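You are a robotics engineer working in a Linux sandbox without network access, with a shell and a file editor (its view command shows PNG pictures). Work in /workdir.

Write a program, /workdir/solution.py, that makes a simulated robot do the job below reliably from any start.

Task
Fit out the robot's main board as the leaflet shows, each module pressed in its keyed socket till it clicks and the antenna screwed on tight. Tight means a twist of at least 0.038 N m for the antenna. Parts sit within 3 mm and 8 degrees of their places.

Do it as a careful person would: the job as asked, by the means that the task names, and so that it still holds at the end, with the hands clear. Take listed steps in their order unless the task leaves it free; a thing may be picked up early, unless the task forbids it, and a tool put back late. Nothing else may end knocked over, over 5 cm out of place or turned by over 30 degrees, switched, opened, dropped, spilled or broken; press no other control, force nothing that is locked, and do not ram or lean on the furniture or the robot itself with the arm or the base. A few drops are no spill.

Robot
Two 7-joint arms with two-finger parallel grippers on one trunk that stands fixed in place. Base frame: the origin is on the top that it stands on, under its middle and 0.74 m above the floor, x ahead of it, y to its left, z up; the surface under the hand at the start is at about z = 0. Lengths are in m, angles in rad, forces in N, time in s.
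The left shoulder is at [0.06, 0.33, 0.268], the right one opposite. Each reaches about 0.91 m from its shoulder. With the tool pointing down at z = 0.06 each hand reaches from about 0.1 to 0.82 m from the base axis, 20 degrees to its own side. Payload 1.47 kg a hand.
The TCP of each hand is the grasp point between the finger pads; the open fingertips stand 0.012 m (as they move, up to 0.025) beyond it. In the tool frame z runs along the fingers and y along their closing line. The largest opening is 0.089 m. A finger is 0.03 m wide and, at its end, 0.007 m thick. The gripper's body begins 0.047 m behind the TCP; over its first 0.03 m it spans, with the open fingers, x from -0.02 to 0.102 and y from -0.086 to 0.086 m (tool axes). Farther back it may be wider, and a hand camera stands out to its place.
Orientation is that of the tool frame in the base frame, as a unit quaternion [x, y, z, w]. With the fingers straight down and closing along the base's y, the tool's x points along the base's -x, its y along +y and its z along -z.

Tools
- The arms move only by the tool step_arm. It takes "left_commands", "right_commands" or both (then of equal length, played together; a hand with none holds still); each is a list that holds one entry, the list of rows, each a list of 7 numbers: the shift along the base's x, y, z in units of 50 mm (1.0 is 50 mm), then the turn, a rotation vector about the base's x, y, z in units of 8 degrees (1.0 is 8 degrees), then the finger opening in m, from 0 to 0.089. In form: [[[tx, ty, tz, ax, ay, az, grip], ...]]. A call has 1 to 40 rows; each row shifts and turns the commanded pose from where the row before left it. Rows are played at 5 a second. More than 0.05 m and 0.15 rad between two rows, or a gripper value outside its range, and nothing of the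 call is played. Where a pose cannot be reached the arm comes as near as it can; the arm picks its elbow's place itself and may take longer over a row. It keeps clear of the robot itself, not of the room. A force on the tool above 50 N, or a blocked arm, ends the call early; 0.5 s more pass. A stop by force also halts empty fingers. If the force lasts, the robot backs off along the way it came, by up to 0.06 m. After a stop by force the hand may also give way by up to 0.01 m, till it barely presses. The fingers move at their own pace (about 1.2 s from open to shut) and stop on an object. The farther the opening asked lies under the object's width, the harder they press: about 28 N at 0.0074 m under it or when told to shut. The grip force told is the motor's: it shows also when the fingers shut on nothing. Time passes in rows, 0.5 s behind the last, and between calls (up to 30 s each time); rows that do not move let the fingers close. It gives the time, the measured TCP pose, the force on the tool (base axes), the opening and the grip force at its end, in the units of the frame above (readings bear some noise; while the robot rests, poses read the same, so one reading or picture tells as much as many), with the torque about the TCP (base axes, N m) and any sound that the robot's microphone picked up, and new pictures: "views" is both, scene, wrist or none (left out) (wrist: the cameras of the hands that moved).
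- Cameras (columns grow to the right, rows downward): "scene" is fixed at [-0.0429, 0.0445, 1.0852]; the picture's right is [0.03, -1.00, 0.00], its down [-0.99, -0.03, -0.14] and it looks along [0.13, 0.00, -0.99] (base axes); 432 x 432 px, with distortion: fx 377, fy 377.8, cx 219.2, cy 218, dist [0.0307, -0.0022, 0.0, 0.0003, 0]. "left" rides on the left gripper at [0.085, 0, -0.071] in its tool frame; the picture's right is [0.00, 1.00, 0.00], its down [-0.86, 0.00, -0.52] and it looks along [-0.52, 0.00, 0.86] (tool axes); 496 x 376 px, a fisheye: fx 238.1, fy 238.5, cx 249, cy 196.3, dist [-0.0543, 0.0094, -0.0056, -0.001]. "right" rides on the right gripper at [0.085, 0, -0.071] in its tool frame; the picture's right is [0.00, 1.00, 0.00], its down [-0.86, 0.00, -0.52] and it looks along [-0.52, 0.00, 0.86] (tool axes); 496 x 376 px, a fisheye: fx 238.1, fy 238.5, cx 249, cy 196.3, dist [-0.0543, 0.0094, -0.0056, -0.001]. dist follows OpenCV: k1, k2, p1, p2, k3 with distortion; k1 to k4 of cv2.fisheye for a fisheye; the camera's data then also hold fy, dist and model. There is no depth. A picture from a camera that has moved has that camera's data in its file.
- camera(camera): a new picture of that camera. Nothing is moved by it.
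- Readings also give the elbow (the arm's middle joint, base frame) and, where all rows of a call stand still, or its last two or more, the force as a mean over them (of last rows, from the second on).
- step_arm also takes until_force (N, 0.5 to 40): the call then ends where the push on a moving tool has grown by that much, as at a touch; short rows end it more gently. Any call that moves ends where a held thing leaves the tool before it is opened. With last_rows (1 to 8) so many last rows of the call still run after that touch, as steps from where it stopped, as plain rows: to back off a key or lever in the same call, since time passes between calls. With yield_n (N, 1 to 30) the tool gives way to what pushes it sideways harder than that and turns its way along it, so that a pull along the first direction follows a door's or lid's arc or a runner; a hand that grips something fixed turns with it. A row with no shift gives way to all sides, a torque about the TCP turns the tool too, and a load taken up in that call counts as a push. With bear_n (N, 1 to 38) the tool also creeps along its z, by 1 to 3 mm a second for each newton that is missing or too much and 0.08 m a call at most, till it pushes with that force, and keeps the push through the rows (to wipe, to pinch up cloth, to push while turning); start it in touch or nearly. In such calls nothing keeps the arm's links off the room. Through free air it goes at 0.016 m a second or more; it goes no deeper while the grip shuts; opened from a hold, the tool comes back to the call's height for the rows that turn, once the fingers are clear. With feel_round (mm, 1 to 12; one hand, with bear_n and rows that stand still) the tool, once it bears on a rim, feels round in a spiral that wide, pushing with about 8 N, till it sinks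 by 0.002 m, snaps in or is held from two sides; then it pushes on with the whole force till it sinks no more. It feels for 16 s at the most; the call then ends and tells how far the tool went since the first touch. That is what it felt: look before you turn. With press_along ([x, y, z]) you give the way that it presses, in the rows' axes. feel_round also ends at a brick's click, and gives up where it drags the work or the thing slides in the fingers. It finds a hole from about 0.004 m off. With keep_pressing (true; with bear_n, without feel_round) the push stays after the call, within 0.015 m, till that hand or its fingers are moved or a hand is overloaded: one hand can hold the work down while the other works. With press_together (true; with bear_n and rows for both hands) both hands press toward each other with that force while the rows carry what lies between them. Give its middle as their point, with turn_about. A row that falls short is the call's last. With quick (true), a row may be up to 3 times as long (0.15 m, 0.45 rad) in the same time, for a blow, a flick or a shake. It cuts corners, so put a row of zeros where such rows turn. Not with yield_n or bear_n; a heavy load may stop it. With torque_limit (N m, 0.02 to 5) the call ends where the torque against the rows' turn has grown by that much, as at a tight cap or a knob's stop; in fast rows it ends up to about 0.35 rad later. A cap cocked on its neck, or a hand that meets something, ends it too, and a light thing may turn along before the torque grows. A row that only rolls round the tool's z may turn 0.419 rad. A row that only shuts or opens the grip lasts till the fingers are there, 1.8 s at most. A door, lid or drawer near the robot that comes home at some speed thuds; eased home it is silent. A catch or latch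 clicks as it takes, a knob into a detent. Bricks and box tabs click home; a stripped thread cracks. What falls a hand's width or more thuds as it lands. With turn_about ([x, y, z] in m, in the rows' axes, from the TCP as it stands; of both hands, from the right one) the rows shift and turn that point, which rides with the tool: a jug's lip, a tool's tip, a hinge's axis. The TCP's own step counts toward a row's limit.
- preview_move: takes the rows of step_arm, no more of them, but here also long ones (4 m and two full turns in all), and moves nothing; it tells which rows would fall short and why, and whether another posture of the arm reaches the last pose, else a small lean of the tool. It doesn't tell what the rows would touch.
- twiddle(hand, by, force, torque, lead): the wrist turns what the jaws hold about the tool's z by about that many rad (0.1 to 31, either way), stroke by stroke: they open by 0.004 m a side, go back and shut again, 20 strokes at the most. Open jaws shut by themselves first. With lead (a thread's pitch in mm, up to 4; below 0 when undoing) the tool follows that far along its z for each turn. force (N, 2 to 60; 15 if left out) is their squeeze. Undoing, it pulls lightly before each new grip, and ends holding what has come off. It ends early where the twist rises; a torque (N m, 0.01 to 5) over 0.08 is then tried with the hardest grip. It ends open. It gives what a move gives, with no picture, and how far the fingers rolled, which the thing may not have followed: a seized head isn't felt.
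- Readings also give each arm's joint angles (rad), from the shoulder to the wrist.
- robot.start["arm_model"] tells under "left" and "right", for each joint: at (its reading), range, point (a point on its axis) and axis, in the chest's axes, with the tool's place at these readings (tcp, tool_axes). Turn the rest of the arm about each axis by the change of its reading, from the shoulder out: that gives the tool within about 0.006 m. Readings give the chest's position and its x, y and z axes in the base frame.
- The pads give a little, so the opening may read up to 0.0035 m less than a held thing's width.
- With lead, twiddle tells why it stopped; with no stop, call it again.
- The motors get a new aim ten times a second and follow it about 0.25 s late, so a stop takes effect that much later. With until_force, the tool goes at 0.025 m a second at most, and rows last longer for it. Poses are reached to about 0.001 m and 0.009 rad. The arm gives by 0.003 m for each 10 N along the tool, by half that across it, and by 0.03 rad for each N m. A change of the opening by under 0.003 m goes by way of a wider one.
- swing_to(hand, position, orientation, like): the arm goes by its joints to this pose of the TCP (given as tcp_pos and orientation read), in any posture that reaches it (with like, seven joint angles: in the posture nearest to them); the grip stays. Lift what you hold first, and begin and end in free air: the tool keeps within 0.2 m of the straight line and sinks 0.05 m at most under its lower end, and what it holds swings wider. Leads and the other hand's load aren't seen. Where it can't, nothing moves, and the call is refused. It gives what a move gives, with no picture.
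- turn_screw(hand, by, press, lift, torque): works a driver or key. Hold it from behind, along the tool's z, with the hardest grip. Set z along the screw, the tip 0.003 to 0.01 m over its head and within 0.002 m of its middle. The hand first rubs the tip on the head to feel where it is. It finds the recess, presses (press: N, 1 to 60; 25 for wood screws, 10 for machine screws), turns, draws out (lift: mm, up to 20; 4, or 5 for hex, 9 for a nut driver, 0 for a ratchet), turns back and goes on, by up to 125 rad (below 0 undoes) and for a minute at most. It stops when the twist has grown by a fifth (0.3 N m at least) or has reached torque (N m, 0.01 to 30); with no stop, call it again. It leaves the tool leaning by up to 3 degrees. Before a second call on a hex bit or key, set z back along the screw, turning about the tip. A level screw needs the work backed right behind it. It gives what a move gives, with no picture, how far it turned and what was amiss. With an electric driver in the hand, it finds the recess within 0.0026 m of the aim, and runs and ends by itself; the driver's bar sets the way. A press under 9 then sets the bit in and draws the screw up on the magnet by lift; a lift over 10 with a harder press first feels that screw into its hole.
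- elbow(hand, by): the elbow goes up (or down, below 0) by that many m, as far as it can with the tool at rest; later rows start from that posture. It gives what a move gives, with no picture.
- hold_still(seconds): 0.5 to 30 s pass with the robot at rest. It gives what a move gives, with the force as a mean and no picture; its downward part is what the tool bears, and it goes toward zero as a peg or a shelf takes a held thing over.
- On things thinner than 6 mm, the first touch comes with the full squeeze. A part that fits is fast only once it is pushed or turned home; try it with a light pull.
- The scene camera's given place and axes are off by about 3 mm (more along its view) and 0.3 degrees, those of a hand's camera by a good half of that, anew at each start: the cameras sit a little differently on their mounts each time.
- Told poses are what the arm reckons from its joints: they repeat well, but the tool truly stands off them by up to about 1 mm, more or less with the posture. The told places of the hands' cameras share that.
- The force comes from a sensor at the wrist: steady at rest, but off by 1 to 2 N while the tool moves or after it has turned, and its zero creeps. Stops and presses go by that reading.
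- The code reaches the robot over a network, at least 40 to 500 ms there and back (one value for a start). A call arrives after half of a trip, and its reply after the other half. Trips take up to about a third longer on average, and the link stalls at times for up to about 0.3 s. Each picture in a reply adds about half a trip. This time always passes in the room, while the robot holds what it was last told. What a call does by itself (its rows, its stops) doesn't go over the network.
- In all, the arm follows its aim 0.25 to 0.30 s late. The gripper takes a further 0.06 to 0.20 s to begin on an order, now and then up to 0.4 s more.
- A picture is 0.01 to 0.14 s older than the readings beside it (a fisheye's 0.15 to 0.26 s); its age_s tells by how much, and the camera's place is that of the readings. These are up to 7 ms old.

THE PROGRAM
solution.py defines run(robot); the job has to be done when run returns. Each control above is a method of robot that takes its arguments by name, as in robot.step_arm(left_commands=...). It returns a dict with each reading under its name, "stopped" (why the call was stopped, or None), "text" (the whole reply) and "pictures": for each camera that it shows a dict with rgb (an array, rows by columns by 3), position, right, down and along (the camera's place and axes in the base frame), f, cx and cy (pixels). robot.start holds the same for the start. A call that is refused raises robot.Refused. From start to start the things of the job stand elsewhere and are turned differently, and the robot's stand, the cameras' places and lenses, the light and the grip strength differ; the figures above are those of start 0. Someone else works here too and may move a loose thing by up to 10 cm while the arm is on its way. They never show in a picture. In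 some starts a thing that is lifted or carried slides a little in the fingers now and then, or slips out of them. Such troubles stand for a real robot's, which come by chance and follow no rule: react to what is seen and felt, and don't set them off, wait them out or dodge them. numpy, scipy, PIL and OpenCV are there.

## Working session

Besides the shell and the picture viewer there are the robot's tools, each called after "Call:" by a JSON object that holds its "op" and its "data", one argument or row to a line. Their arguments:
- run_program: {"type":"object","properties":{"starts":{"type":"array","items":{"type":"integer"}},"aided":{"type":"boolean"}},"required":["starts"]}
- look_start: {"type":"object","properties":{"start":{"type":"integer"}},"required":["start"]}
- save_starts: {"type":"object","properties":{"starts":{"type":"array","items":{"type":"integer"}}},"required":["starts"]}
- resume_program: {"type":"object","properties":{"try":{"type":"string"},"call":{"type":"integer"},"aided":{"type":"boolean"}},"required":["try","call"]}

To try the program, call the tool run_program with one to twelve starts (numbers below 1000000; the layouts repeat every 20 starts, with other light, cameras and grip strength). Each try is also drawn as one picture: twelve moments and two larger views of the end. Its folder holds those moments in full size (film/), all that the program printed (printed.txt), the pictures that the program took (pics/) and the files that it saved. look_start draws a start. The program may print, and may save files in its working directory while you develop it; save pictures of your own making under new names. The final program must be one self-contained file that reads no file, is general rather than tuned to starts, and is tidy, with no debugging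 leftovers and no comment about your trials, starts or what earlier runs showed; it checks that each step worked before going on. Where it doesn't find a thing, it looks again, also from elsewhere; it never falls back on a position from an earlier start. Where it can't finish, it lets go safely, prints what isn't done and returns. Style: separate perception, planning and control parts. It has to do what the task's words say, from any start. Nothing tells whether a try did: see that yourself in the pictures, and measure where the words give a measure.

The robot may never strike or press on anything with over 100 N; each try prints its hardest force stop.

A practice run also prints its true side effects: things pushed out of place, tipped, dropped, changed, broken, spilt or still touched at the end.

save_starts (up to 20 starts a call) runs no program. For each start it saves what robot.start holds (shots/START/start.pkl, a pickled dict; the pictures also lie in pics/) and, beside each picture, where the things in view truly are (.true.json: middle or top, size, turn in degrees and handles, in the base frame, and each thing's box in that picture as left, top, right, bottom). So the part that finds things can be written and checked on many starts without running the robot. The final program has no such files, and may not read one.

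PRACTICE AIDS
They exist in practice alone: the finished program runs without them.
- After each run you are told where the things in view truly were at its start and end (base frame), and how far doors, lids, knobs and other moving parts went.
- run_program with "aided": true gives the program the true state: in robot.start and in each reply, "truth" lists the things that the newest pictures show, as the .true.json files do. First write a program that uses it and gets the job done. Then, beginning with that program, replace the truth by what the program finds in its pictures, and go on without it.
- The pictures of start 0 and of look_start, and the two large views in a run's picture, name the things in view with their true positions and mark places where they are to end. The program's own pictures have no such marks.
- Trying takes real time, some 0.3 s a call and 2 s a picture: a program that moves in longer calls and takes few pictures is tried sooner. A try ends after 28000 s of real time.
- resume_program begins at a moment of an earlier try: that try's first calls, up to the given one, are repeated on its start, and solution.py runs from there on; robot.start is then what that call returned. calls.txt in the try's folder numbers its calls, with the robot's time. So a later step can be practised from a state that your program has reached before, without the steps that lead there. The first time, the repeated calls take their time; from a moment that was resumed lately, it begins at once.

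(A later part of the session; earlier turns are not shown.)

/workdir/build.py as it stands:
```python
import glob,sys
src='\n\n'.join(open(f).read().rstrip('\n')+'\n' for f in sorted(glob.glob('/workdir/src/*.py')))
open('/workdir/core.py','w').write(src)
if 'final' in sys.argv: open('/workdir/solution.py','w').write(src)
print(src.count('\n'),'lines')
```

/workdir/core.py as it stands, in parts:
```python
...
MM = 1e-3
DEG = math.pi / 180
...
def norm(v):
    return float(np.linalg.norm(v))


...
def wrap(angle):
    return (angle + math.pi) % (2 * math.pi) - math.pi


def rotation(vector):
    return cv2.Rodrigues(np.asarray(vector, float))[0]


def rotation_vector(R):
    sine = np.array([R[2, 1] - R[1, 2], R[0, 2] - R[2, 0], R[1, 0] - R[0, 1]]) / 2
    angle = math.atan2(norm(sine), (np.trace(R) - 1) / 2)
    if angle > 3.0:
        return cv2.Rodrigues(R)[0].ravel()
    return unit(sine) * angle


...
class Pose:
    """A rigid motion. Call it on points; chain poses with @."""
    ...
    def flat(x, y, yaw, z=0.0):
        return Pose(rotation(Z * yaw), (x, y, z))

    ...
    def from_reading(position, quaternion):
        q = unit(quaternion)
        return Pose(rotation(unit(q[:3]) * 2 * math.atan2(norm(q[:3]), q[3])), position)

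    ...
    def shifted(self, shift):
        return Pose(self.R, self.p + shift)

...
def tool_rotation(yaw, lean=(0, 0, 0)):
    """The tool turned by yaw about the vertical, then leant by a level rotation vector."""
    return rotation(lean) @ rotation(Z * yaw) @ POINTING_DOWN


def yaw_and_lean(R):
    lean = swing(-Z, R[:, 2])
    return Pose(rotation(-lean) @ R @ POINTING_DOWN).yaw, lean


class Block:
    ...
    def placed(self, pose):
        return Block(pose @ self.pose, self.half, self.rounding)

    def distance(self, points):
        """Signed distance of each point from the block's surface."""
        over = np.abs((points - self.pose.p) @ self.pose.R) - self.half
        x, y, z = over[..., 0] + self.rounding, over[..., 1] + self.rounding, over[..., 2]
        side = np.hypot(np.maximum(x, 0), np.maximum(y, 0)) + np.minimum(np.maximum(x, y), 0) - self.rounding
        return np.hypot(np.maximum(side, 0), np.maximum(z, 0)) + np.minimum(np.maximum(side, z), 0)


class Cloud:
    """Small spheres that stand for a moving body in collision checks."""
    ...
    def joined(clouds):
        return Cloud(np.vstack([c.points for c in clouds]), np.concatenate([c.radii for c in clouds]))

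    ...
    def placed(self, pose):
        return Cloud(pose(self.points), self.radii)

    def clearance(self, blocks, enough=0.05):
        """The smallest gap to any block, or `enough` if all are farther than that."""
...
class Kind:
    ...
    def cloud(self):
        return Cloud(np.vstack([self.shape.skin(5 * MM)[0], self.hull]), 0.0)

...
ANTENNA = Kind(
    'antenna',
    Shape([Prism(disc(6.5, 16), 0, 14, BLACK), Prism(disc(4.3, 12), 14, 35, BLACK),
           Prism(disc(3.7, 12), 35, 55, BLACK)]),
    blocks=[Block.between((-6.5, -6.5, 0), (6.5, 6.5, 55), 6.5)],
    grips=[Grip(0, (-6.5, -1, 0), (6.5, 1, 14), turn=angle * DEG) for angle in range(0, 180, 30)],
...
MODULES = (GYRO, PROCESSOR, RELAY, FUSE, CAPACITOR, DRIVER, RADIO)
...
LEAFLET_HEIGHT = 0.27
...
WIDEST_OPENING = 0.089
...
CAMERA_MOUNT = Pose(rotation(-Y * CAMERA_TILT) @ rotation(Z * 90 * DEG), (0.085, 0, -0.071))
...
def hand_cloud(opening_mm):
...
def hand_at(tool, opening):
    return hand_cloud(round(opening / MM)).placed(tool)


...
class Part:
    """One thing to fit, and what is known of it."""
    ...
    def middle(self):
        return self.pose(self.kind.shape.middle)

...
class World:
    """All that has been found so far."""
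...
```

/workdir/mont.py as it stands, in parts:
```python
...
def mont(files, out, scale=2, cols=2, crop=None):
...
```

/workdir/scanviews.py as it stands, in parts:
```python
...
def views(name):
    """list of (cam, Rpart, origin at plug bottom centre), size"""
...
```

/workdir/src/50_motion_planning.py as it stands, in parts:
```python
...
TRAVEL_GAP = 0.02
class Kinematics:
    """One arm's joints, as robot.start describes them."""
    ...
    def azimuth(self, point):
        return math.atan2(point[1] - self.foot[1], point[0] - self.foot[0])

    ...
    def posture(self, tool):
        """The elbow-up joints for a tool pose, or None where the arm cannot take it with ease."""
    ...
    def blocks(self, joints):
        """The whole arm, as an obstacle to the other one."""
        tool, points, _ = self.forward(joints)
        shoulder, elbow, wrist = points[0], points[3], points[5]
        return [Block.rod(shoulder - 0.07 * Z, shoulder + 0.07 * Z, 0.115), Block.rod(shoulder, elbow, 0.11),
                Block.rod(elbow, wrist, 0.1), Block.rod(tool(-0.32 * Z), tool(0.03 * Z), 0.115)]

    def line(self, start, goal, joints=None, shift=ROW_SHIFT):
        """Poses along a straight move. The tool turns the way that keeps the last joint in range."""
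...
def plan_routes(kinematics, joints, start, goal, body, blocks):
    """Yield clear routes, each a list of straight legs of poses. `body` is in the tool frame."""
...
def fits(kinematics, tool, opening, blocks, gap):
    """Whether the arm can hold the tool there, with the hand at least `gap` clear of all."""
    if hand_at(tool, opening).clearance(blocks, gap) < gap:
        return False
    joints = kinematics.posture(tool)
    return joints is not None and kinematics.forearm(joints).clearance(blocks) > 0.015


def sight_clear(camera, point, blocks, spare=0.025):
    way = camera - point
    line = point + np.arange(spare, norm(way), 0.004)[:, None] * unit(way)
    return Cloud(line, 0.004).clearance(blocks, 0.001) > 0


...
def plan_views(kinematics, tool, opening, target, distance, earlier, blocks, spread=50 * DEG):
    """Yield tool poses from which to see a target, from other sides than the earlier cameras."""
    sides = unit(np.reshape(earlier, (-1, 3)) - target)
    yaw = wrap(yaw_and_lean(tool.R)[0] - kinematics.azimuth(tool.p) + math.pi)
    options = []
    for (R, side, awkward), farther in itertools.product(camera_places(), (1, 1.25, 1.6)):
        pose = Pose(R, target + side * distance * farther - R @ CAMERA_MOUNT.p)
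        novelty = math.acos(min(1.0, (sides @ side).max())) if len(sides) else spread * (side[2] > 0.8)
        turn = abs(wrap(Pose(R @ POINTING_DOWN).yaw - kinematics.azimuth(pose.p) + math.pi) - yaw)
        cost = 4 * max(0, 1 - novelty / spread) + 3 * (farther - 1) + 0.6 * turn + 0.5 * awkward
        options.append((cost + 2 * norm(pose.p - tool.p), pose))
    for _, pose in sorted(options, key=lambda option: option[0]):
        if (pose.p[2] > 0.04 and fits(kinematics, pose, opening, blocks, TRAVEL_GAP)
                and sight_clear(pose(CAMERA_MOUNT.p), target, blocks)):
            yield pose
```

```bash
cd /workdir; cat > src/30_camera.py <<'E'
# ======================================================================================
# Perception
# ======================================================================================

@functools.lru_cache(maxsize=None)
def pixel_rays(shape, focal, centre, distortion):
    """The ray of every pixel of a fisheye picture, in the camera's frame."""
    rows, columns = np.indices(shape)
    right, down = (columns - centre[0]) / focal[0], (rows - centre[1]) / focal[1]
    bent = np.hypot(right, down) + 1e-9
    angles = np.linspace(0, 1.35, 400)
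    angle = np.interp(bent, angles * np.polyval((*distortion[::-1], 1), angles ** 2), angles)
    return np.stack([right / bent * np.sin(angle), down / bent * np.sin(angle), np.cos(angle)], -1).astype(np.float32)


class View:
    """A hand camera's picture, with where it was taken from."""

    def __init__(self, picture, opening):
        u, _, vt = np.linalg.svd(np.array([picture['right'], picture['down'], picture['along']], float).T)
        self.camera = Pose(u @ vt, picture['position'])
        self.tool = self.camera @ CAMERA_MOUNT.inverse
        self.opening = opening
        self.rgb = np.ascontiguousarray(picture['rgb'])
        self.focal = np.array([picture['f'], picture['fy']], float)
        self.centre = np.array([picture['cx'], picture['cy']], float)
        self.distortion = tuple(picture['dist'])
        self.rays = pixel_rays(self.rgb.shape[:2], tuple(self.focal), tuple(self.centre), self.distortion)

    def project(self, points):
        local = (points - self.camera.p) @ self.camera.R
        aside = np.hypot(local[..., 0], local[..., 1]) + 1e-12
        angle = np.minimum(np.arctan2(aside, local[..., 2]), 1.35)
        bent = angle * np.polyval((*self.distortion[::-1], 1), angle * angle)
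        return self.centre + self.focal * local[..., :2] * (bent / aside)[..., None]
E
cat > src/70_arm.py <<'E'
# ======================================================================================
# Control
# ======================================================================================

class Setback(Exception):
    """A step did not work as planned; whoever asked for it may try another way."""


def rows_along(start, poses, opening):
    return [[*((b.p - a.p) / 0.05), *(rotation_vector(b.R @ a.R.T) / (8 * DEG)), opening]
            for a, b in zip([start] + poses, poses)]


class Arm:
    """One arm: its state as last read, and its plain moves."""

    def __init__(self, robot, name):
        start = robot.start
        self.robot, self.name = robot, name
        self.kinematics = Kinematics(start['arm_model'][name],
                                     Pose(np.array(start['chest axes']).T, start['chest position']))
        self.outward = math.copysign(65 * DEG, self.kinematics.foot[1])
        self.opening = WIDEST_OPENING
        self.biases = []
        self.held = None
        self.read(start)

    def read(self, reply):
        """Take in a reply. The camera's place is steadier than the TCP reading, so it leads."""
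        self.reply = reply
        self.joints = np.array(reply[f'{self.name}_joint angles'])
        self.width = reply[f'{self.name}_gripper_width']
        self.tool = Pose.from_reading(reply[f'{self.name}_tcp_pos'], reply[f'{self.name}_orientation'])
        if self.name in reply['pictures']:
            self.view = View(reply['pictures'][self.name], self.width)
            self.biases.append(self.view.tool.p - self.tool.p)
            self.tool = self.view.tool
        else:
            self.tool = self.tool.shifted(np.mean(self.biases, axis=0))

    def commands(self, rows):
        return {f'{self.name}_commands': [[[float(value) for value in row] for row in rows]]}

    def step(self, rows, **options):
        self.read(self.robot.step_arm(**self.commands(rows), **options))
        return self.reply

    def rest(self, count):
        return [[0] * 6 + [self.opening]] * count

    def can_follow(self, poses):
        """Ask the robot whether it reaches every pose of a path, clear of its own body."""
        stride = max(2, math.ceil(len(poses) / 39))
        rows = rows_along(self.tool, poses[::-stride][::-1], self.opening)
        try:
            return 'fall short' not in self.robot.preview_move(**self.commands(rows))['text']
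        except self.robot.Refused:
            return False

    def follow(self, legs, look=False):
        """Move along straight legs, resting at each corner; with `look`, end with a picture."""
        rows, here = [], self.tool
        for leg in legs:
            rows += rows_along(here, leg, self.opening) + self.rest(1)
            here = leg[-1]
        rows += self.rest(1 if look or not rows else 0)
        for first in range(0, len(rows), 40):
            last = first + 40 >= len(rows)
            reply = self.step(rows[first:first + 40], views='wrist' if look and last else 'none')
            if reply['stopped'] or 'out of reach' in reply['text']:
                raise Setback(f"the {self.name} arm was stopped on its way ({reply['stopped'] or 'out of reach'})")

    def parking_pose(self):
        turn = self.outward - self.kinematics.azimuth(self.tool.p)
        place = self.kinematics.foot + rotation(Z * self.outward) @ X * 0.42 + 0.33 * Z
        yaw = wrap(yaw_and_lean(self.tool.R)[0] + turn - self.outward - math.pi)
        return Pose(tool_rotation(np.clip(yaw, -2, 2) + self.outward + math.pi), place)

    @property
    def parked(self):
        return norm(self.tool.p - self.parking_pose().p) < 0.01

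    @functools.cached_property
    def parked_blocks(self):
        return self.kinematics.blocks(self.kinematics.posture(self.parking_pose()))

    def straighten(self):
        """The elbow drifts aside over many moves: bring it back up, with the tool at rest."""
        if abs(math.sin(self.joints[1]) * math.sin(self.joints[2])) > 0.15:
            self.read(self.robot.elbow(hand=self.name, by=0.3))
E
cat > src/75_rig.py <<'E'
class Rig:
    """Both arms in the room. One works at a time, while the other waits aside."""

    def __init__(self, robot):
        self.arms = [Arm(robot, 'left'), Arm(robot, 'right')]
        self.world = World([arm.kinematics.foot for arm in self.arms])

    def other(self, arm):
        return self.arms[arm is self.arms[0]]

    def working_first(self):
        return sorted(self.arms, key=lambda arm: arm.parked)

    def obstacles(self, arm, without=None):
        return self.world.blocks(without) + self.other(arm).parked_blocks

    def route(self, arm, goal, blocks, then=()):
        """A clear route to the goal from which the arm can also go on through the poses `then`."""
        body = hand_cloud(round((arm.width if arm.held else max(arm.width, arm.opening)) / MM))
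        if arm.held:
            body = Cloud.joined([body, arm.held.part.kind.cloud.placed(arm.held.pose)])
        for legs in itertools.islice(plan_routes(arm.kinematics, arm.joints, arm.tool, goal, body, blocks), 3):
            poses = [pose for leg in legs for pose in leg] + list(then)
            if not poses or arm.can_follow(poses):
                return legs
        return None

    def park(self, arm):
        if not arm.parked:
            other = self.other(arm)
            arm.straighten()
            legs = self.route(arm, arm.parking_pose(), self.world.blocks() + other.kinematics.blocks(other.joints))
            if legs is None:
                raise Setback(f'no clear way aside for the {arm.name} arm')
            arm.follow(legs)

    def travel(self, arm, goal, look=False, then=()):
        """Go to a tool pose by a clear route. Returns False, with the hand unmoved, if there is none."""
        self.park(self.other(arm))
        arm.straighten()
        legs = self.route(arm, goal, self.obstacles(arm, arm.held and arm.held.part), then)
        if legs is not None:
            arm.follow(legs, look)
        return legs is not None

    def rise(self):
        """Lift both hands above the leaflet, wherever it stands."""
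        for arm in self.arms:
            goal = arm.tool.shifted(Z * max(0.0, LEAFLET_HEIGHT + 0.05 - arm.tool.p[2]))
            arm.follow([arm.kinematics.line(arm.tool, goal)], look=True)

    def look_at(self, target, distance, earlier=(), arms=None):
        """Take a picture of a point, from another side than the earlier views. None if no arm can."""
        cameras = [view.camera.p for view in earlier]
        options = []
        for arm in arms or self.arms:
            poses = plan_views(arm.kinematics, arm.tool, arm.opening, target, distance, cameras, self.obstacles(arm))
            options += [(cost + 1.5 * arm.parked, pose, arm) for cost, pose in itertools.islice(poses, 4)]
        for _, pose, arm in sorted(options, key=lambda option: option[0]):
            if self.travel(arm, pose, look=True):
                return arm.view
        return None
E
python3 - <<'E'
import re
s=open('/workdir/src/50_motion_planning.py').read()
s=s.replace('''    """Yield tool poses from which to see a target, from other sides than the earlier cameras."""''','''    """Yield (cost, tool pose) for seeing a target from other sides than the earlier cameras did."""''')
s=s.replace('''        options.append((cost + 2 * norm(pose.p - tool.p), pose))
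    for _, pose in sorted(options, key=lambda option: option[0]):
        if (pose.p[2] > 0.04 and fits(kinematics, pose, opening, blocks, TRAVEL_GAP)
                and sight_clear(pose(CAMERA_MOUNT.p), target, blocks)):
            yield pose''','''        if pose.p[2] > 0.04 and 0.1 < norm((pose.p - kinematics.foot)[:2]) < 0.8:
            options.append((cost + norm(pose.p - tool.p), pose))
    for cost, pose in sorted(options, key=lambda option: option[0]):
        if (fits(kinematics, pose, opening, blocks, TRAVEL_GAP)
                and sight_clear(pose(CAMERA_MOUNT.p), target, blocks)):
            yield cost, pose''')
s=s.replace('''    if hand_at(tool, opening).clearance(blocks, gap) < gap:
        return False
''','''    if any(block.distance(tool.p) < gap for block in blocks) or hand_at(tool, opening).clearance(blocks, gap) < gap:
        return False
''')
open('/workdir/src/50_motion_planning.py','w').write(s)
E
python3 build.py
cat > devtruth.py <<'E'
from core import *
KINDS={k.name:k for k in MODULES+(ANTENNA,)}
def all_truth(start):
    import json,glob
    T={}
    for f in glob.glob(f'/workdir/shots/{start}/pics/*.true.json'):
        for t in json.load(open(f))['things']: T[(t['name'],tuple(t['centre']))]=t
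    return list(T.values())
def part_from_truth(t):
    k=KINDS[t['name']]; R=rotation(Z*t['yaw']*DEG)
    c=np.array(t['centre'])
    if t['tilt']<20: return Part(k,Pose(R,c-R@k.shape.middle),doubt=0.002)
    return Part(k,Pose(R,c-R@k.shape.middle),doubt=0.015)
def fill_world(world,T):
    world.parts=[]
    for t in T:
        if t['name']=='leaflet':
            P=Pose.flat(t['centre'][0],t['centre'][1],t['yaw']*DEG); world.leaflet=P@Pose(p=(0,-0.0965,0))
        else: world.parts.append(part_from_truth(t))
        if t['name']=='antenna': world.bench=Pose.flat(t['centre'][0]+0.028,t['centre'][1]+0.299,-90*DEG)
E
cat > solution.py <<'E'
import os; os.environ['OPENBLAS_NUM_THREADS']='1'
import sys; sys.path.insert(0,'/workdir')
from core import *; from devtruth import *
import pickle,time
np.set_printoptions(precision=3,suppress=True,linewidth=200)
def run(robot):
    rig=Rig(robot); log=[]; T={}; t0=time.time()
    def keep(tag,arm):
        r=arm.reply
        log.append(dict(tag=tag,arm=arm.name,pic=r['pictures'][arm.name],width=arm.width,joints={a.name:a.joints for a in rig.arms}))
        for t in r['truth']: T[(t['name'],tuple(t['centre']))]=t
        print(tag,arm.name,arm.tool.p,'yaw %.0f'%(yaw_and_lean(arm.tool.R)[0]/DEG),arm.joints,r['time_s'],'real %.0f cpu %.0f'%(time.time()-t0,time.process_time()),flush=True)
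    def look(tag,target,dist,earlier=()):
        try: v=rig.look_at(np.array(target),dist,earlier)
        except Setback as e: print('SETBACK',e); return None
        if v is None: print('NOVIEW',tag,target); return None
        keep(tag,[a for a in rig.arms if a.view is v][0]); return v
    try:
        for t in robot.start['truth']: T[(t['name'],tuple(t['centre']))]=t
        rig.rise()
        for a in rig.arms: keep('rise',a)
        for y in (0.2,0.0,-0.2): look('high',(0.35,y,0),0.42)
        fill_world(rig.world,T.values()); B=rig.world.bench
        for x in (0.34,0.12,-0.12,-0.34):
            for y in (0.15,-0.15): look('survey',B(np.array([x,y,0])),0.26)
        fill_world(rig.world,T.values())
        vs=[]
        for i in range(2):
            v=look('board',B(np.array([0,0,0.03])),0.15,vs); vs+=[v] if v else []
        for i,p in sorted(enumerate(rig.world.parts),key=lambda e:-e[1].middle[1]):
            vs=[]; blocks=p.doubt
            for k in range(3 if p.kind is not ANTENNA else 1):
                v=look(f'part {i} {p.kind.name}',p.middle,0.12,vs); vs+=[v] if v else []
    finally:
        pickle.dump(dict(log=log,truth=list(T.values()),start={k:v for k,v in robot.start.items() if k!='pictures'}),open('log.pkl','wb'))
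        print(len(T),'things')
E
```

```text
949 lines
```

Call:
{"op": "run_program", "data": {
  "starts": [0,2],
  "aided": true
}}

```text
start 0: the program ran to its end; ended at 292 s after 99 calls; force stops 0; side effects: none; picture: runs/013_start0/film.png
truly, at the start (base frame, m): gyro module middle [0.034, 0.186, 0.008], turned -126.0 degrees; processor board middle [0.23, -0.395, 0.013], turned -40.0 degrees; fuse middle [0.076, 0.093, 0.014], turned 81.0 degrees; fuse middle [0.418, 0.024, 0.014], turned -80.0 degrees; relay middle [0.119, -0.186, 0.014], turned -47.0 degrees; capacitor middle [0.411, -0.085, 0.023], turned -95.0 degrees; capacitor middle [0.12, -0.033, 0.023], turned -165.0 degrees; driver card middle [0.151, 0.139, 0.021], turned -119.0 degrees; driver card middle [0.289, 0.334, 0.025], turned 107.0 degrees; driver card middle [0.289, 0.123, 0.008], turned -90.0 degrees; driver card middle [0.381, 0.114, 0.021], turned 87.0 degrees; radio module middle [0.254, -0.116, 0.014], turned -44.0 degrees; antenna middle [0.252, -0.299, 0.038], turned -90.0 degrees; leaflet middle [0.548, 0.122, 0.133], turned -87.0 degrees
truly, at the end (base frame, m): gyro module middle [0.034, 0.186, 0.008], turned -126.0 degrees; processor board middle [0.23, -0.395, 0.013], turned -40.0 degrees; fuse middle [0.076, 0.093, 0.014], turned 81.0 degrees; fuse middle [0.418, 0.024, 0.014], turned -80.0 degrees; relay middle [0.119, -0.186, 0.014], turned -47.0 degrees; capacitor middle [0.411, -0.085, 0.023], turned -95.0 degrees; capacitor middle [0.12, -0.033, 0.023], turned -165.0 degrees; driver card middle [0.151, 0.139, 0.021], turned -119.0 degrees; driver card middle [0.289, 0.334, 0.025], turned 107.0 degrees; driver card middle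 [0.289, 0.123, 0.008], turned -90.0 degrees; driver card middle [0.381, 0.114, 0.021], turned 87.0 degrees; radio module middle [0.254, -0.116, 0.014], turned -44.0 degrees; antenna middle [0.252, -0.299, 0.038], turned -90.0 degrees
 right [0.222 0.063 0.073] yaw 30 [ 1.386  0.316 -0.311  2.107  0.321  1.061 -2.8  ] 148.8 real 186 cpu 82
part 3 fuse right [0.455 0.023 0.076] yaw -0 [ 1.382  0.37  -0.604  2.229 -0.152  0.372 -2.168] 153.3 real 190 cpu 82
part 3 fuse right [ 0.419 -0.013  0.075] yaw -90 [ 1.103  0.442 -0.309  1.929 -0.129  1.051 -0.682] 160.6 real 195 cpu 82
part 3 fuse right [ 0.355 -0.011  0.084] yaw -180 [ 1.084  0.305 -0.38   2.098  0.377  1.065  0.464] 165.5 real 198 cpu 83
part 6 capacitor right [ 0.133 -0.123  0.088] yaw -150 [ 1.297 -0.387 -0.241  2.836  0.112  0.986  0.49 ] 174.4 real 209 cpu 89
part 6 capacitor right [ 0.201 -0.04   0.068] yaw -60 [ 1.497 -0.01  -0.237  2.557 -0.342  0.867 -0.574] 183.2 real 217 cpu 92
part 6 capacitor left [ 0.195 -0.067  0.067] yaw 30 [ 0.365  0.387  1.052  2.278 -0.82   0.995 -0.637] 208.3 real 239 cpu 99
part 5 capacitor left [ 0.377 -0.01   0.067] yaw 60 [ 0.764  0.333  0.192  2.114 -0.492  0.911 -0.794] 223.6 real 260 cpu 109
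part 5 capacitor left [ 0.411 -0.098  0.079] yaw 90 [ 0.84   0.679  0.162  1.501 -0.307  1.283 -0.457] 228.7 real 265 cpu 110
part 5 capacitor left [ 0.363 -0.019  0.068] yaw 180 [0.712 0.387 0.044 2.009 0.26  1.021 0.588] 234.6 real 272 cpu 112
part 11 radio module left [ 0.163 -0.103  0.057] yaw 150 [ 1.042  0.218  0.291  2.339 -0.119  0.595  0.904] 238.8 real 277 cpu 112
part 11 radio module left [ 0.226 -0.028  0.073] yaw 150 [0.864 0.223 0.19  2.231 0.159 1.002 0.424] 241.6 real 280 cpu 112
part 11 radio module left [ 0.206 -0.183  0.058] yaw -180 [1.002 0.541 0.201 1.833 0.272 0.937 1.005] 245.0 real 285 cpu 112
part 4 relay left [ 0.081 -0.123  0.084] yaw 150 [1.079 0.33  0.349 2.077 0.194 0.983 0.771] 248.8 real 290 cpu 113
part 4 relay left [ 0.115 -0.118  0.053] yaw 60 [ 0.993  0.267  0.45   2.307 -0.199  0.604 -0.501] 254.7 real 297 cpu 115
part 4 relay left [ 0.18  -0.156  0.053] yaw 60 [ 0.946  0.394  0.394  2.114 -0.246  0.677 -0.588] 257.7 real 301 cpu 116
part 12 antenna left [ 0.224 -0.213  0.063] yaw 60 [ 0.948  0.56   0.37   1.817 -0.262  0.815 -0.646] 260.2 real 304 cpu 116
part 1 processor board right [ 0.248 -0.485  0.074] yaw -120 [-0.384 -0.478 -0.098  2.997 -0.604  0.733 -1.045] 279.4 real 321 cpu 118
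part 1 processor board right [ 0.183 -0.464  0.058] yaw -90 [-0.291 -0.613 -0.89   2.981 -0.358  0.925 -2.311] 284.5 real 327 cpu 119
part 1 processor board right [ 0.318 -0.349  0.062] yaw -30 [-0.152 -0.393  0.096  2.976  0.07   0.56  -2.74 ] 291.8 real 335 cpu 120
14 things

start 2: the program ran to its end; ended at 352 s after 96 calls; force stops 0; side effects: none; picture: runs/013_start2/film.png
truly, at the start (base frame, m): gyro module middle [0.016, 0.108, 0.008], turned 66.0 degrees; processor board middle [0.324, -0.277, 0.015], turned 178.0 degrees; fuse middle [0.109, 0.19, 0.004], turned -97.0 degrees; fuse middle [0.168, 0.112, 0.014], turned 154.0 degrees; relay middle [0.173, -0.406, 0.014], turned -113.0 degrees; capacitor middle [0.026, -0.248, 0.023], turned -25.0 degrees; capacitor middle [0.354, -0.128, 0.023], turned -73.0 degrees; driver card middle [0.228, 0.12, 0.011], turned 84.0 degrees; driver card middle [0.352, 0.355, 0.021], turned 170.0 degrees; driver card middle [0.084, 0.005, 0.021], turned 37.0 degrees; driver card middle [0.081, 0.166, 0.021], turned -136.0 degrees; radio module middle [0.218, -0.413, 0.013], turned -167.0 degrees; antenna middle [0.202, -0.299, 0.038], turned -90.0 degrees; leaflet middle [0.495, 0.014, 0.133], turned -91.0 degrees
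truly, at the end (base frame, m): gyro module middle [0.016, 0.108, 0.008], turned 66.0 degrees; processor board middle [0.324, -0.277, 0.015], turned 178.0 degrees; fuse middle [0.109, 0.19, 0.004], turned -97.0 degrees; fuse middle [0.168, 0.112, 0.014], turned 154.0 degrees; relay middle [0.173, -0.406, 0.014], turned -113.0 degrees; capacitor middle [0.026, -0.248, 0.023], turned -25.0 degrees; capacitor middle [0.37, -0.208, 0.012], turned 108.0 degrees; driver card middle [0.228, 0.12, 0.011], turned 84.0 degrees; driver card middle [0.352, 0.355, 0.021], turned 170.0 degrees; driver card middle [0.084, 0.005, 0.021], turned 37.0 degrees; driver card middle [0.081, 0.166, 0.021], turned -136.0 degrees; radio module middle [0.218, -0.413, 0.013], turned -167.0 degrees; antenna middle [0.202, -0.299, 0.038], turned -90.0 degrees
6  0.016  0.778 -1.187] 184.7 real 238 cpu 116
part 0 gyro module right [0.13  0.051 0.071] yaw 30 [ 1.606  0.185 -0.335  2.299  0.358  0.96  -2.644] 191.8 real 245 cpu 118
part 0 gyro module left [-0.019  0.183  0.054] yaw 60 [ 1.215 -0.668  1.016  2.955  0.616  1.075 -0.511] 214.3 real 266 cpu 120
part 9 driver card left [0.154 0.098 0.104] yaw 120 [ 1.079 -0.6    0.129  2.958  0.098  0.782  0.07 ] 224.6 real 279 cpu 123
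part 9 driver card left [ 0.109 -0.106  0.079] yaw 0 [ 1.548  0.208 -0.227  2.26   0.522  0.841 -2.199] 237.2 real 295 cpu 129
part 9 driver card left [0.195 0.03  0.079] yaw -30 [ 1.442 -0.19  -0.309  2.728 -0.101  0.602 -2.449] 246.9 real 309 cpu 135
part 6 capacitor left [ 0.362 -0.21   0.067] yaw -30 [ 1.365  0.562 -0.293  1.904 -0.105  0.408 -2.435] 260.1 real 330 cpu 144
part 6 capacitor left [ 0.388 -0.044  0.089] yaw -0 [ 1.587  0.258 -0.675  2.318 -0.291  0.424 -1.946] 265.5 real 336 cpu 146
part 6 capacitor left [ 0.353 -0.14   0.079] yaw 90 [ 1.548  0.81  -0.658  1.457  0.281  1.319 -0.695] 273.7 real 346 cpu 148
NOVIEW part 5 capacitor [ 0.026 -0.248  0.023]
NOVIEW part 5 capacitor [ 0.026 -0.248  0.023]
NOVIEW part 5 capacitor [ 0.026 -0.248  0.023]
part 1 processor board left [ 0.324 -0.193  0.064] yaw 90 [ 1.306  0.593 -0.237  1.731  0.183  0.836 -0.588] 294.8 real 379 cpu 166
part 1 processor board left [ 0.286 -0.237  0.071] yaw 90 [ 1.361  0.983 -0.239  1.005  0.073  1.494 -0.394] 297.3 real 383 cpu 166
part 1 processor board left [ 0.337 -0.224  0.071] yaw 120 [ 1.208  1.094 -0.258  0.798  0.227  1.625 -0.03 ] 301.3 real 387 cpu 166
part 12 antenna left [ 0.23  -0.214  0.064] yaw 120 [ 1.548  0.557 -0.319  1.806  0.232  0.815  0.07 ] 305.2 real 392 cpu 167
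part 4 relay right [ 0.18 -0.49  0.06] yaw -120 [-0.417 -0.686 -0.99   3.002 -0.391  0.85  -1.965] 323.9 real 414 cpu 170
part 4 relay right [ 0.25  -0.324  0.072] yaw -30 [-0.077 -0.438 -0.035  2.932  0.147  0.967 -2.822] 333.8 real 425 cpu 173
part 4 relay right [ 0.282 -0.441  0.072] yaw -60 [-0.422 -0.483 -0.056  3.    -0.038  0.632 -2.539] 338.7 real 431 cpu 175
part 11 radio module right [ 0.29  -0.469  0.057] yaw -60 [-0.456 -0.335 -0.11   2.953 -0.065  0.517 -2.595] 341.2 real 435 cpu 176
part 11 radio module right [ 0.211 -0.494  0.057] yaw -150 [-0.92  -0.414  0.38   2.986 -0.243  0.719 -0.908] 347.0 real 442 cpu 178
part 11 radio module right [ 0.147 -0.468  0.079] yaw 150 [-1.105 -0.588  0.276  2.997  0.035  1.045 -0.398] 352.2 real 448 cpu 180
15 things
```

```bash
cd /workdir; cut -c1-140 runs/013_start2/printed.txt | head -48; python3 - <<'E'
import pickle,numpy as np,cv2
from core import *; from mont import mont
D=pickle.load(open('runs/013_start2/log.pkl','rb'))
ims=[]
for i,e in enumerate(D['log']):
    v=View(e['pic'],e['width']); uv=v.project(np.array([[0.354,-0.128,0.02],[0.37,-0.208,0.012]]))
    if (uv>10).all() and (uv[:,0]<486).all() and (uv[:,1]<300).all():
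        im=v.rgb[:,:,::-1].copy()
        for u,c in zip(uv,((0,255,0),(0,0,255))): cv2.circle(im,tuple(int(a) for a in u),22,c,1)
        cv2.putText(im,'%d %s'%(i,e['tag']),(150,360),0,0.6,(0,0,255),2); ims.append(im)
print(len(ims)); mont(ims[:16],'v/m.png',1,4)
E
```

```text
rise left [0.369 0.126 0.33 ] yaw -0 [ 0.998 -0.393 -0.339  2.112 -0.129  1.403 -2.438] 1.3 real 4 cpu 0
rise right [ 0.55  -0.331  0.32 ] yaw -0 [-1.784 -0.396  1.538  1.723  0.4    1.442  2.838] 3.2 real 4 cpu 0
NOVIEW high (0.35, 0.2, 0)
NOVIEW high (0.35, 0.0, 0)
NOVIEW high (0.35, -0.2, 0)
survey right [ 0.451 -0.298  0.189] yaw 30 [-0.216 -0.225  0.283  2.386  0.079  0.972  2.632] 48.9 real 52 cpu 17
NOVIEW survey [ 0.08 -0.34  0.  ]
survey right [ 0.39  -0.103  0.181] yaw 60 [ 0.044 -0.204  0.545  2.37   0.124  0.951  2.608] 58.4 real 66 cpu 24
survey right [ 0.163 -0.096  0.168] yaw 90 [ 0.579 -0.84   0.552  2.81   0.447  1.131  2.34 ] 61.2 real 70 cpu 24
survey right [0.295 0.078 0.139] yaw 90 [ 0.648  0.124  0.41   2.175 -0.065  0.855  2.667] 65.1 real 74 cpu 25
survey right [0.224 0.151 0.138] yaw 90 [ 0.798  0.255  0.471  2.025 -0.147  0.894  2.918] 67.4 real 77 cpu 25
survey right [0.294 0.298 0.139] yaw 90 [ 0.998  0.827  0.367  1.131 -0.284  1.23   2.92 ] 69.7 real 79 cpu 25
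NOVIEW survey [0.08 0.34 0.  ]
board right [0.231 0.085 0.109] yaw 90 [ 0.747  0.112  0.438  2.29  -0.068  0.75   2.803] 77.8 real 90 cpu 30
board right [ 0.23  -0.013  0.086] yaw 90 [ 0.848 -0.223  0.271  2.827  0.806  0.297  1.939] 80.0 real 92 cpu 30
part 8 driver card right [0.335 0.268 0.047] yaw -150 [ 0.902  0.883  0.351  1.312 -0.321  1.     0.785] 87.0 real 99 cpu 31
part 8 driver card right [0.29  0.27  0.052] yaw -90 [ 0.958  0.815  0.344  1.412 -0.302  0.965 -0.201] 91.8 real 103 cpu 32
part 8 driver card right [0.419 0.294 0.047] yaw -90 [ 1.054  1.222 -0.005  0.644  0.002  1.276 -0.52 ] 97.0 real 109 cpu 34
NOVIEW part 2 fuse [0.109 0.19  0.004]
NOVIEW part 2 fuse [0.109 0.19  0.004]
NOVIEW part 2 fuse [0.109 0.19  0.004]
part 10 driver card right [0.14  0.142 0.105] yaw -120 [ 1.435  0.199 -0.031  2.175  0.01   0.768  0.353] 121.6 real 143 cpu 55
part 10 driver card right [0.125 0.059 0.105] yaw -0 [ 1.557 -0.052 -0.152  2.492 -0.007  0.7   -1.73 ] 134.9 real 156 cpu 60
part 10 driver card right [0.136 0.094 0.085] yaw -120 [ 1.45   0.323 -0.113  2.032  0.152  1.129  0.201] 147.5 real 168 cpu 65
NOVIEW part 7 driver card [0.228 0.12  0.011]
NOVIEW part 7 driver card [0.228 0.12  0.011]
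NOVIEW part 7 driver card [0.228 0.12  0.011]
NOVIEW part 3 fuse [0.168 0.112 0.014]
NOVIEW part 3 fuse [0.168 0.112 0.014]
NOVIEW part 3 fuse [0.168 0.112 0.014]
part 0 gyro module right [0.117 0.113 0.12 ] yaw -30 [ 1.545  0.075 -0.101  2.286  0.016  0.778 -1.187] 184.7 real 238 cpu 116
part 0 gyro module right [0.13  0.051 0.071] yaw 30 [ 1.606  0.185 -0.335  2.299  0.358  0.96  -2.644] 191.8 real 245 cpu 118
part 0 gyro module left [-0.019  0.183  0.054] yaw 60 [ 1.215 -0.668  1.016  2.955  0.616  1.075 -0.511] 214.3 real 266 cpu 120
part 9 driver card left [0.154 0.098 0.104] yaw 120 [ 1.079 -0.6    0.129  2.958  0.098  0.782  0.07 ] 224.6 real 279 cpu 123
part 9 driver card left [ 0.109 -0.106  0.079] yaw 0 [ 1.548  0.208 -0.227  2.26   0.522  0.841 -2.199] 237.2 real 295 cpu 129
part 9 driver card left [0.195 0.03  0.079] yaw -30 [ 1.442 -0.19  -0.309  2.728 -0.101  0.602 -2.449] 246.9 real 309 cpu 135
part 6 capacitor left [ 0.362 -0.21   0.067] yaw -30 [ 1.365  0.562 -0.293  1.904 -0.105  0.408 -2.435] 260.1 real 330 cpu 144
part 6 capacitor left [ 0.388 -0.044  0.089] yaw -0 [ 1.587  0.258 -0.675  2.318 -0.291  0.424 -1.946] 265.5 real 336 cpu 146
part 6 capacitor left [ 0.353 -0.14   0.079] yaw 90 [ 1.548  0.81  -0.658  1.457  0.281  1.319 -0.695] 273.7 real 346 cpu 148
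NOVIEW part 5 capacitor [ 0.026 -0.248  0.023]
NOVIEW part 5 capacitor [ 0.026 -0.248  0.023]
NOVIEW part 5 capacitor [ 0.026 -0.248  0.023]
part 1 processor board left [ 0.324 -0.193  0.064] yaw 90 [ 1.306  0.593 -0.237  1.731  0.183  0.836 -0.588] 294.8 real 379 cpu 166
part 1 processor board left [ 0.286 -0.237  0.071] yaw 90 [ 1.361  0.983 -0.239  1.005  0.073  1.494 -0.394] 297.3 real 383 cpu 166
part 1 processor board left [ 0.337 -0.224  0.071] yaw 120 [ 1.208  1.094 -0.258  0.798  0.227  1.625 -0.03 ] 301.3 real 387 cpu 166
part 12 antenna left [ 0.23  -0.214  0.064] yaw 120 [ 1.548  0.557 -0.319  1.806  0.232  0.815  0.07 ] 305.2 real 392 cpu 167
part 4 relay right [ 0.18 -0.49  0.06] yaw -120 [-0.417 -0.686 -0.99   3.002 -0.391  0.85  -1.965] 323.9 real 414 cpu 170
part 4 relay right [ 0.25  -0.324  0.072] yaw -30 [-0.077 -0.438 -0.035  2.932  0.147  0.967 -2.822] 333.8 real 425 cpu 173
16
```

View /workdir/v/m.png

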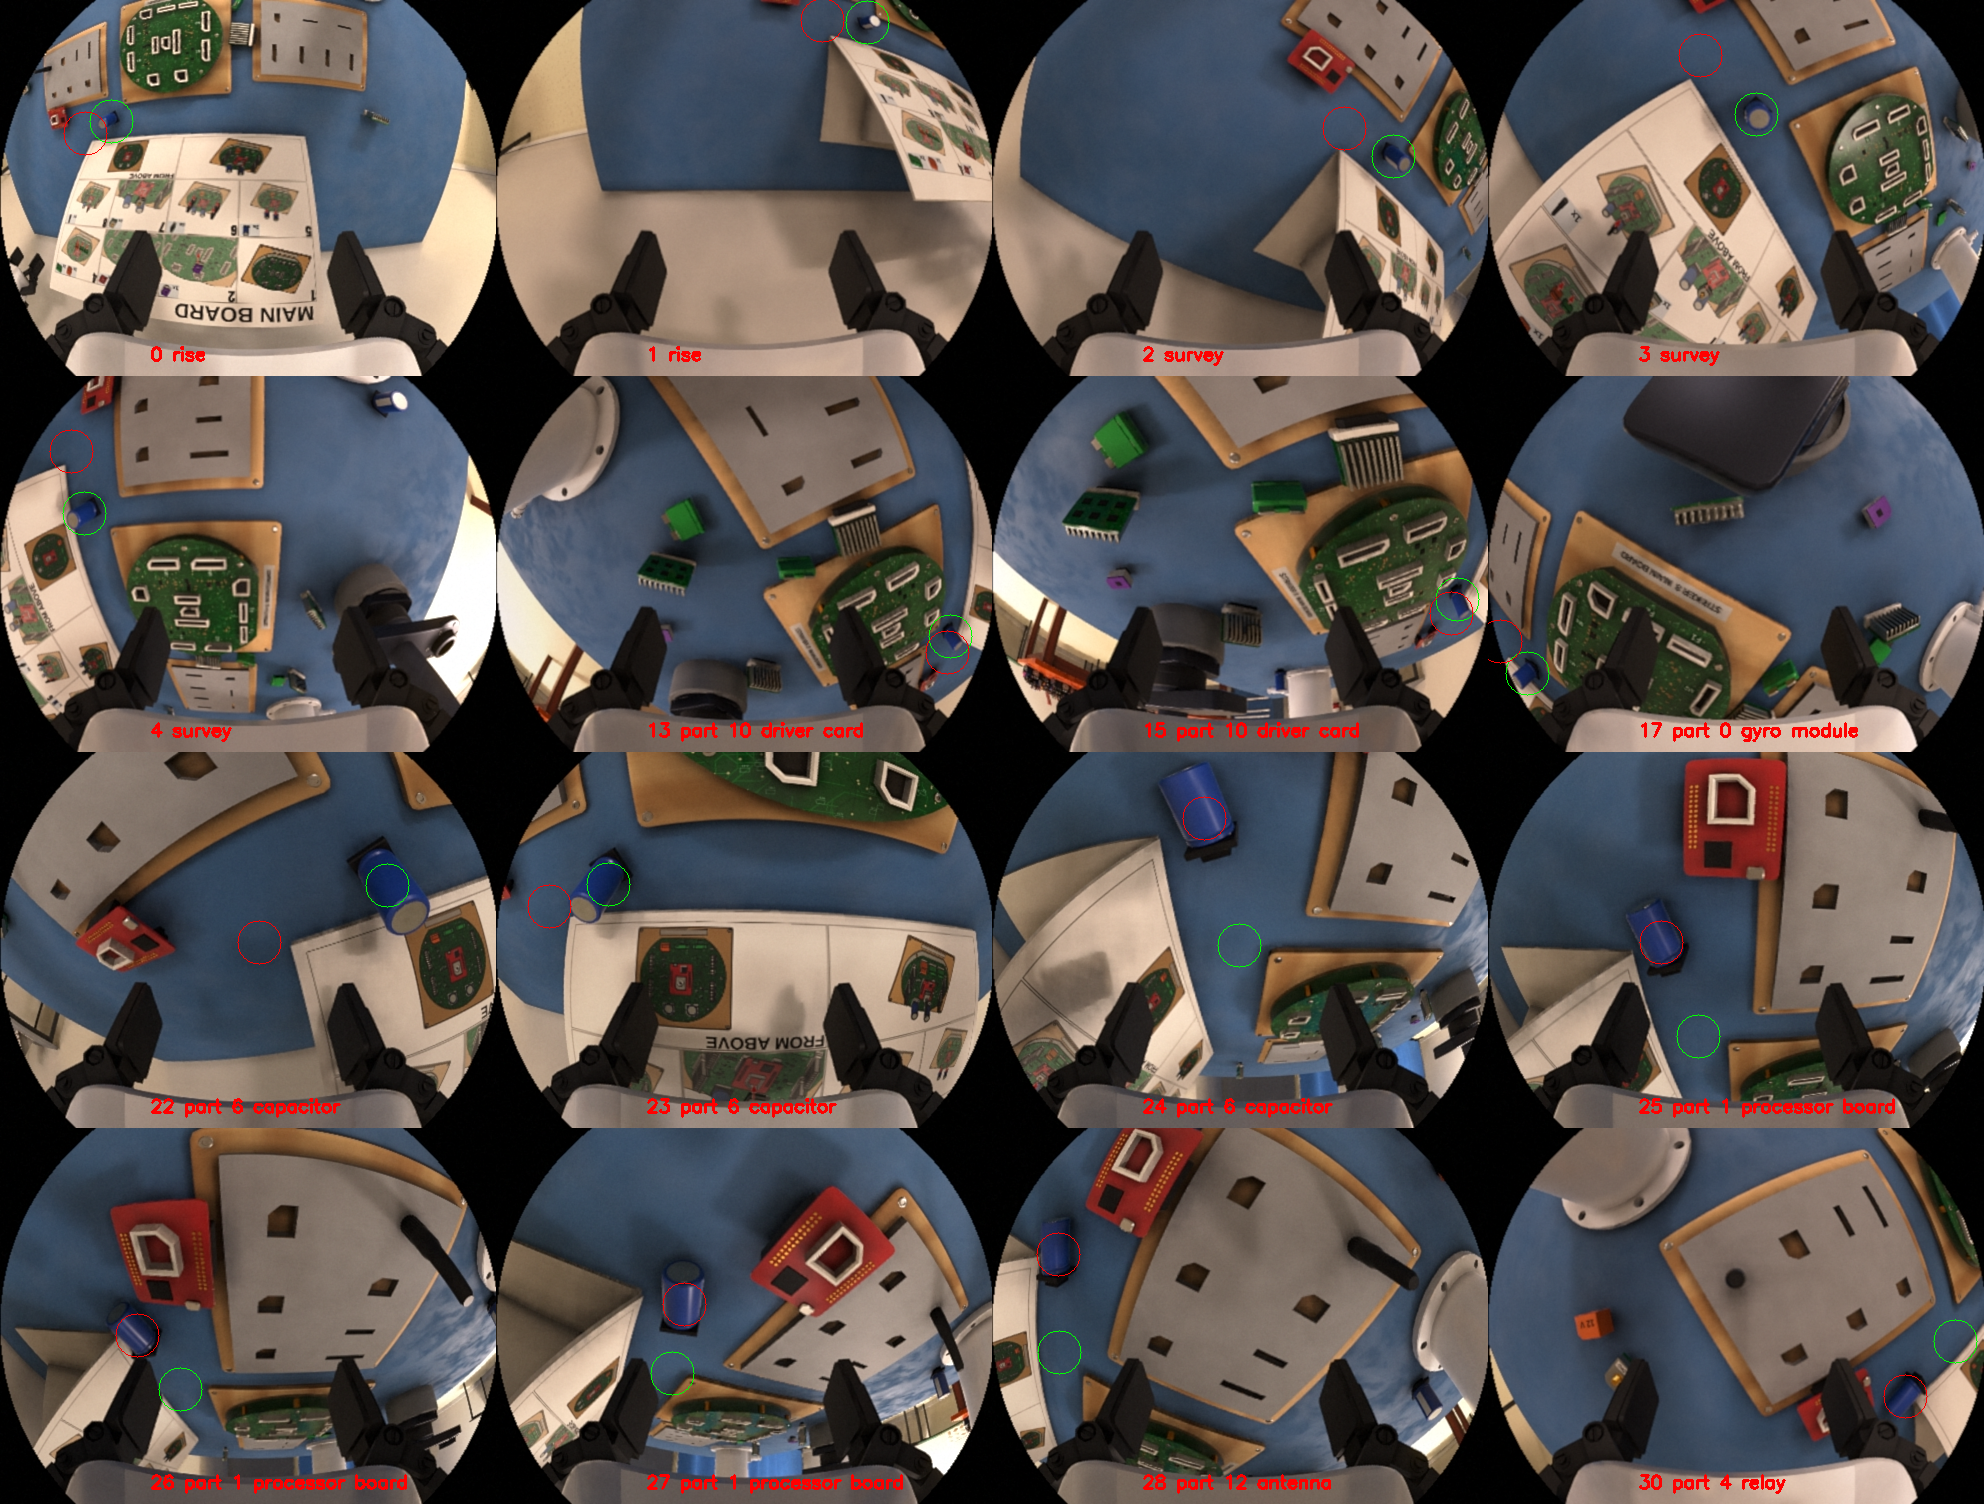

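```bash
cd /workdir; awk '$2>255 && $2<280' runs/013_start2/calls.txt; cat > solution.py <<'E'
import os; os.environ['OPENBLAS_NUM_THREADS']='1'
import sys; sys.path.insert(0,'/workdir')
from core import *; from devtruth import *
import pickle,time
np.set_printoptions(precision=3,suppress=True,linewidth=200)
def run(robot):
    D=pickle.load(open('/workdir/runs/013_start2/log.pkl','rb'))
    d=robot.step_arm(left_commands=[[[0]*6+[0.089]]],right_commands=[[[0]*6+[0.089]]],views='wrist')
    robot.start.update(d); robot.start['arm_model']=D['start']['arm_model']
    rig=Rig(robot); fill_world(rig.world,all_truth(2)); a=rig.arms[0]
    goal=View(D['log'][24]['pic'],0.089).tool
    print(a.tool.p,goal.p)
    legs=rig.route(a,goal,rig.obstacles(a)); q=a.joints
    for leg in legs:
        tr=a.kinematics.follow(q,leg); q=tr[-1]
        for p,j in zip(leg,tr): print(p.p,np.degrees(yaw_and_lean(p.R)[0]).round(),np.degrees(yaw_and_lean(p.R)[1]),j,'%.3f'%hand_at(p,0.089).clearance(rig.world.blocks()))
    cap=lambda: print([(t['centre'],t['tilt']) for t in a.reply['truth'] if t['name']=='capacitor'])
    a.follow([a.kinematics.line(a.tool,a.tool.shifted(Z*0.03))],look=True); cap()
    a.follow([[p.shifted(Z*0.03) for p in leg] for leg in legs],look=True); cap()
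    a.follow([a.kinematics.line(a.tool,goal,shift=0.005)],look=True); cap()
E
```

```text
57 256.8 s preview_move
58 260.1 s step_arm
59 262.5 s elbow
60 262.8 s preview_move
61 265.5 s step_arm
62 268.9 s elbow
63 269.1 s preview_move
64 273.7 s step_arm
```

Call:
{"op": "resume_program", "data": {
  "try": "runs/013_start2",
  "call": 62,
  "aided": true
}}

```text
start 2: the program ran to its end; ended at 279 s after 5 calls; force stops 0; side effects: none; picture: runs/014_start2/film.png
truly, at the start (base frame, m): gyro module middle [0.016, 0.108, 0.008], turned 66.0 degrees; processor board middle [0.324, -0.277, 0.015], turned 178.0 degrees; fuse middle [0.109, 0.19, 0.004], turned -97.0 degrees; fuse middle [0.168, 0.112, 0.014], turned 154.0 degrees; relay middle [0.173, -0.406, 0.014], turned -113.0 degrees; capacitor middle [0.026, -0.248, 0.023], turned -25.0 degrees; capacitor middle [0.354, -0.128, 0.023], turned -73.0 degrees; driver card middle [0.228, 0.12, 0.011], turned 84.0 degrees; driver card middle [0.352, 0.355, 0.021], turned 170.0 degrees; driver card middle [0.084, 0.005, 0.021], turned 37.0 degrees; driver card middle [0.081, 0.166, 0.021], turned -136.0 degrees; radio module middle [0.218, -0.413, 0.013], turned -167.0 degrees; antenna middle [0.202, -0.299, 0.038], turned -90.0 degrees; leaflet middle [0.495, 0.014, 0.133], turned -91.0 degrees
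truly, at the end (base frame, m): gyro module middle [0.016, 0.108, 0.008], turned 66.0 degrees; processor board middle [0.324, -0.277, 0.015], turned 178.0 degrees; relay middle [0.173, -0.406, 0.014], turned -113.0 degrees; capacitor middle [0.026, -0.248, 0.023], turned -25.0 degrees; capacitor middle [0.37, -0.208, 0.012], turned 108.0 degrees; driver card middle [0.228, 0.12, 0.011], turned 84.0 degrees; driver card middle [0.352, 0.355, 0.021], turned 170.0 degrees; driver card middle [0.084, 0.005, 0.021], turned 37.0 degrees; driver card middle [0.081, 0.166, 0.021], turned -136.0 degrees; radio module middle [0.218, -0.413, 0.013], turned -167.0 degrees; antenna middle [0.202, -0.299, 0.038], turned -90.0 degrees; leaflet middle [0.495, 0.014, 0.133], turned -91.0 degrees
[ 0.388 -0.045  0.089] [ 0.353 -0.14   0.079]
[ 0.386 -0.051  0.089] 6.0 [  1.075 -18.696   0.   ] [ 1.592  0.28  -0.663  2.275 -0.231  0.481 -1.881] 0.034
[ 0.383 -0.058  0.089] 12.0 [  2.429 -17.343   0.   ] [ 1.595  0.306 -0.655  2.231 -0.176  0.536 -1.814] 0.031
[ 0.381 -0.064  0.089] 18.0 [  3.783 -15.991   0.   ] [ 1.599  0.334 -0.65   2.184 -0.125  0.592 -1.742] 0.029
[ 0.379 -0.07   0.089] 24.0 [  5.137 -14.638   0.   ] [ 1.604  0.364 -0.647  2.135 -0.078  0.649 -1.667] 0.027
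[ 0.376 -0.077  0.089] 30.0 [  6.491 -13.286   0.   ] [ 1.607  0.395 -0.646  2.084 -0.035  0.706 -1.59 ] 0.026
[ 0.374 -0.083  0.089] 36.0 [  7.845 -11.934   0.   ] [ 1.61   0.429 -0.646  2.032  0.006  0.765 -1.51 ] 0.024
[ 0.372 -0.089  0.089] 42.0 [  9.199 -10.581   0.   ] [ 1.612  0.464 -0.648  1.977  0.044  0.824 -1.428] 0.024
[ 0.369 -0.096  0.089] 48.0 [10.554 -9.229  0.   ] [ 1.613  0.501 -0.651  1.92   0.08   0.885 -1.343] 0.023
[ 0.367 -0.102  0.089] 54.0 [11.908 -7.876  0.   ] [ 1.612  0.54  -0.655  1.862  0.114  0.946 -1.257] 0.023
[ 0.365 -0.108  0.089] 60.0 [13.262 -6.524  0.   ] [ 1.61   0.58  -0.66   1.801  0.146  1.009 -1.169] 0.024
[ 0.362 -0.115  0.089] 66.0 [14.616 -5.171  0.   ] [ 1.606  0.621 -0.665  1.737  0.177  1.073 -1.08 ] 0.025
[ 0.36  -0.121  0.089] 72.0 [15.97  -3.819  0.   ] [ 1.599  0.664 -0.669  1.671  0.207  1.138 -0.988] 0.027
[ 0.358 -0.128  0.089] 78.0 [17.324 -2.466  0.   ] [ 1.591  0.708 -0.674  1.602  0.235  1.205 -0.895] 0.029
[ 0.356 -0.134  0.089] 84.0 [18.678 -1.114  0.   ] [ 1.579  0.753 -0.679  1.529  0.262  1.273 -0.799] 0.029
[ 0.353 -0.14   0.089] 90.0 [20.032  0.238 -0.   ] [ 1.565  0.8   -0.684  1.451  0.288  1.342 -0.701] 0.030
[ 0.353 -0.14   0.079] 90.0 [20.032  0.238 -0.   ] [ 1.563  0.814 -0.678  1.459  0.295  1.322 -0.702] 0.024
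[([0.026, -0.248, 0.023], 0), ([0.354, -0.128, 0.023], 0)]
[([0.026, -0.248, 0.023], 0), ([0.354, -0.128, 0.023], 0)]
[([0.026, -0.248, 0.023], 0), ([0.37, -0.208, 0.012], 91)]
```

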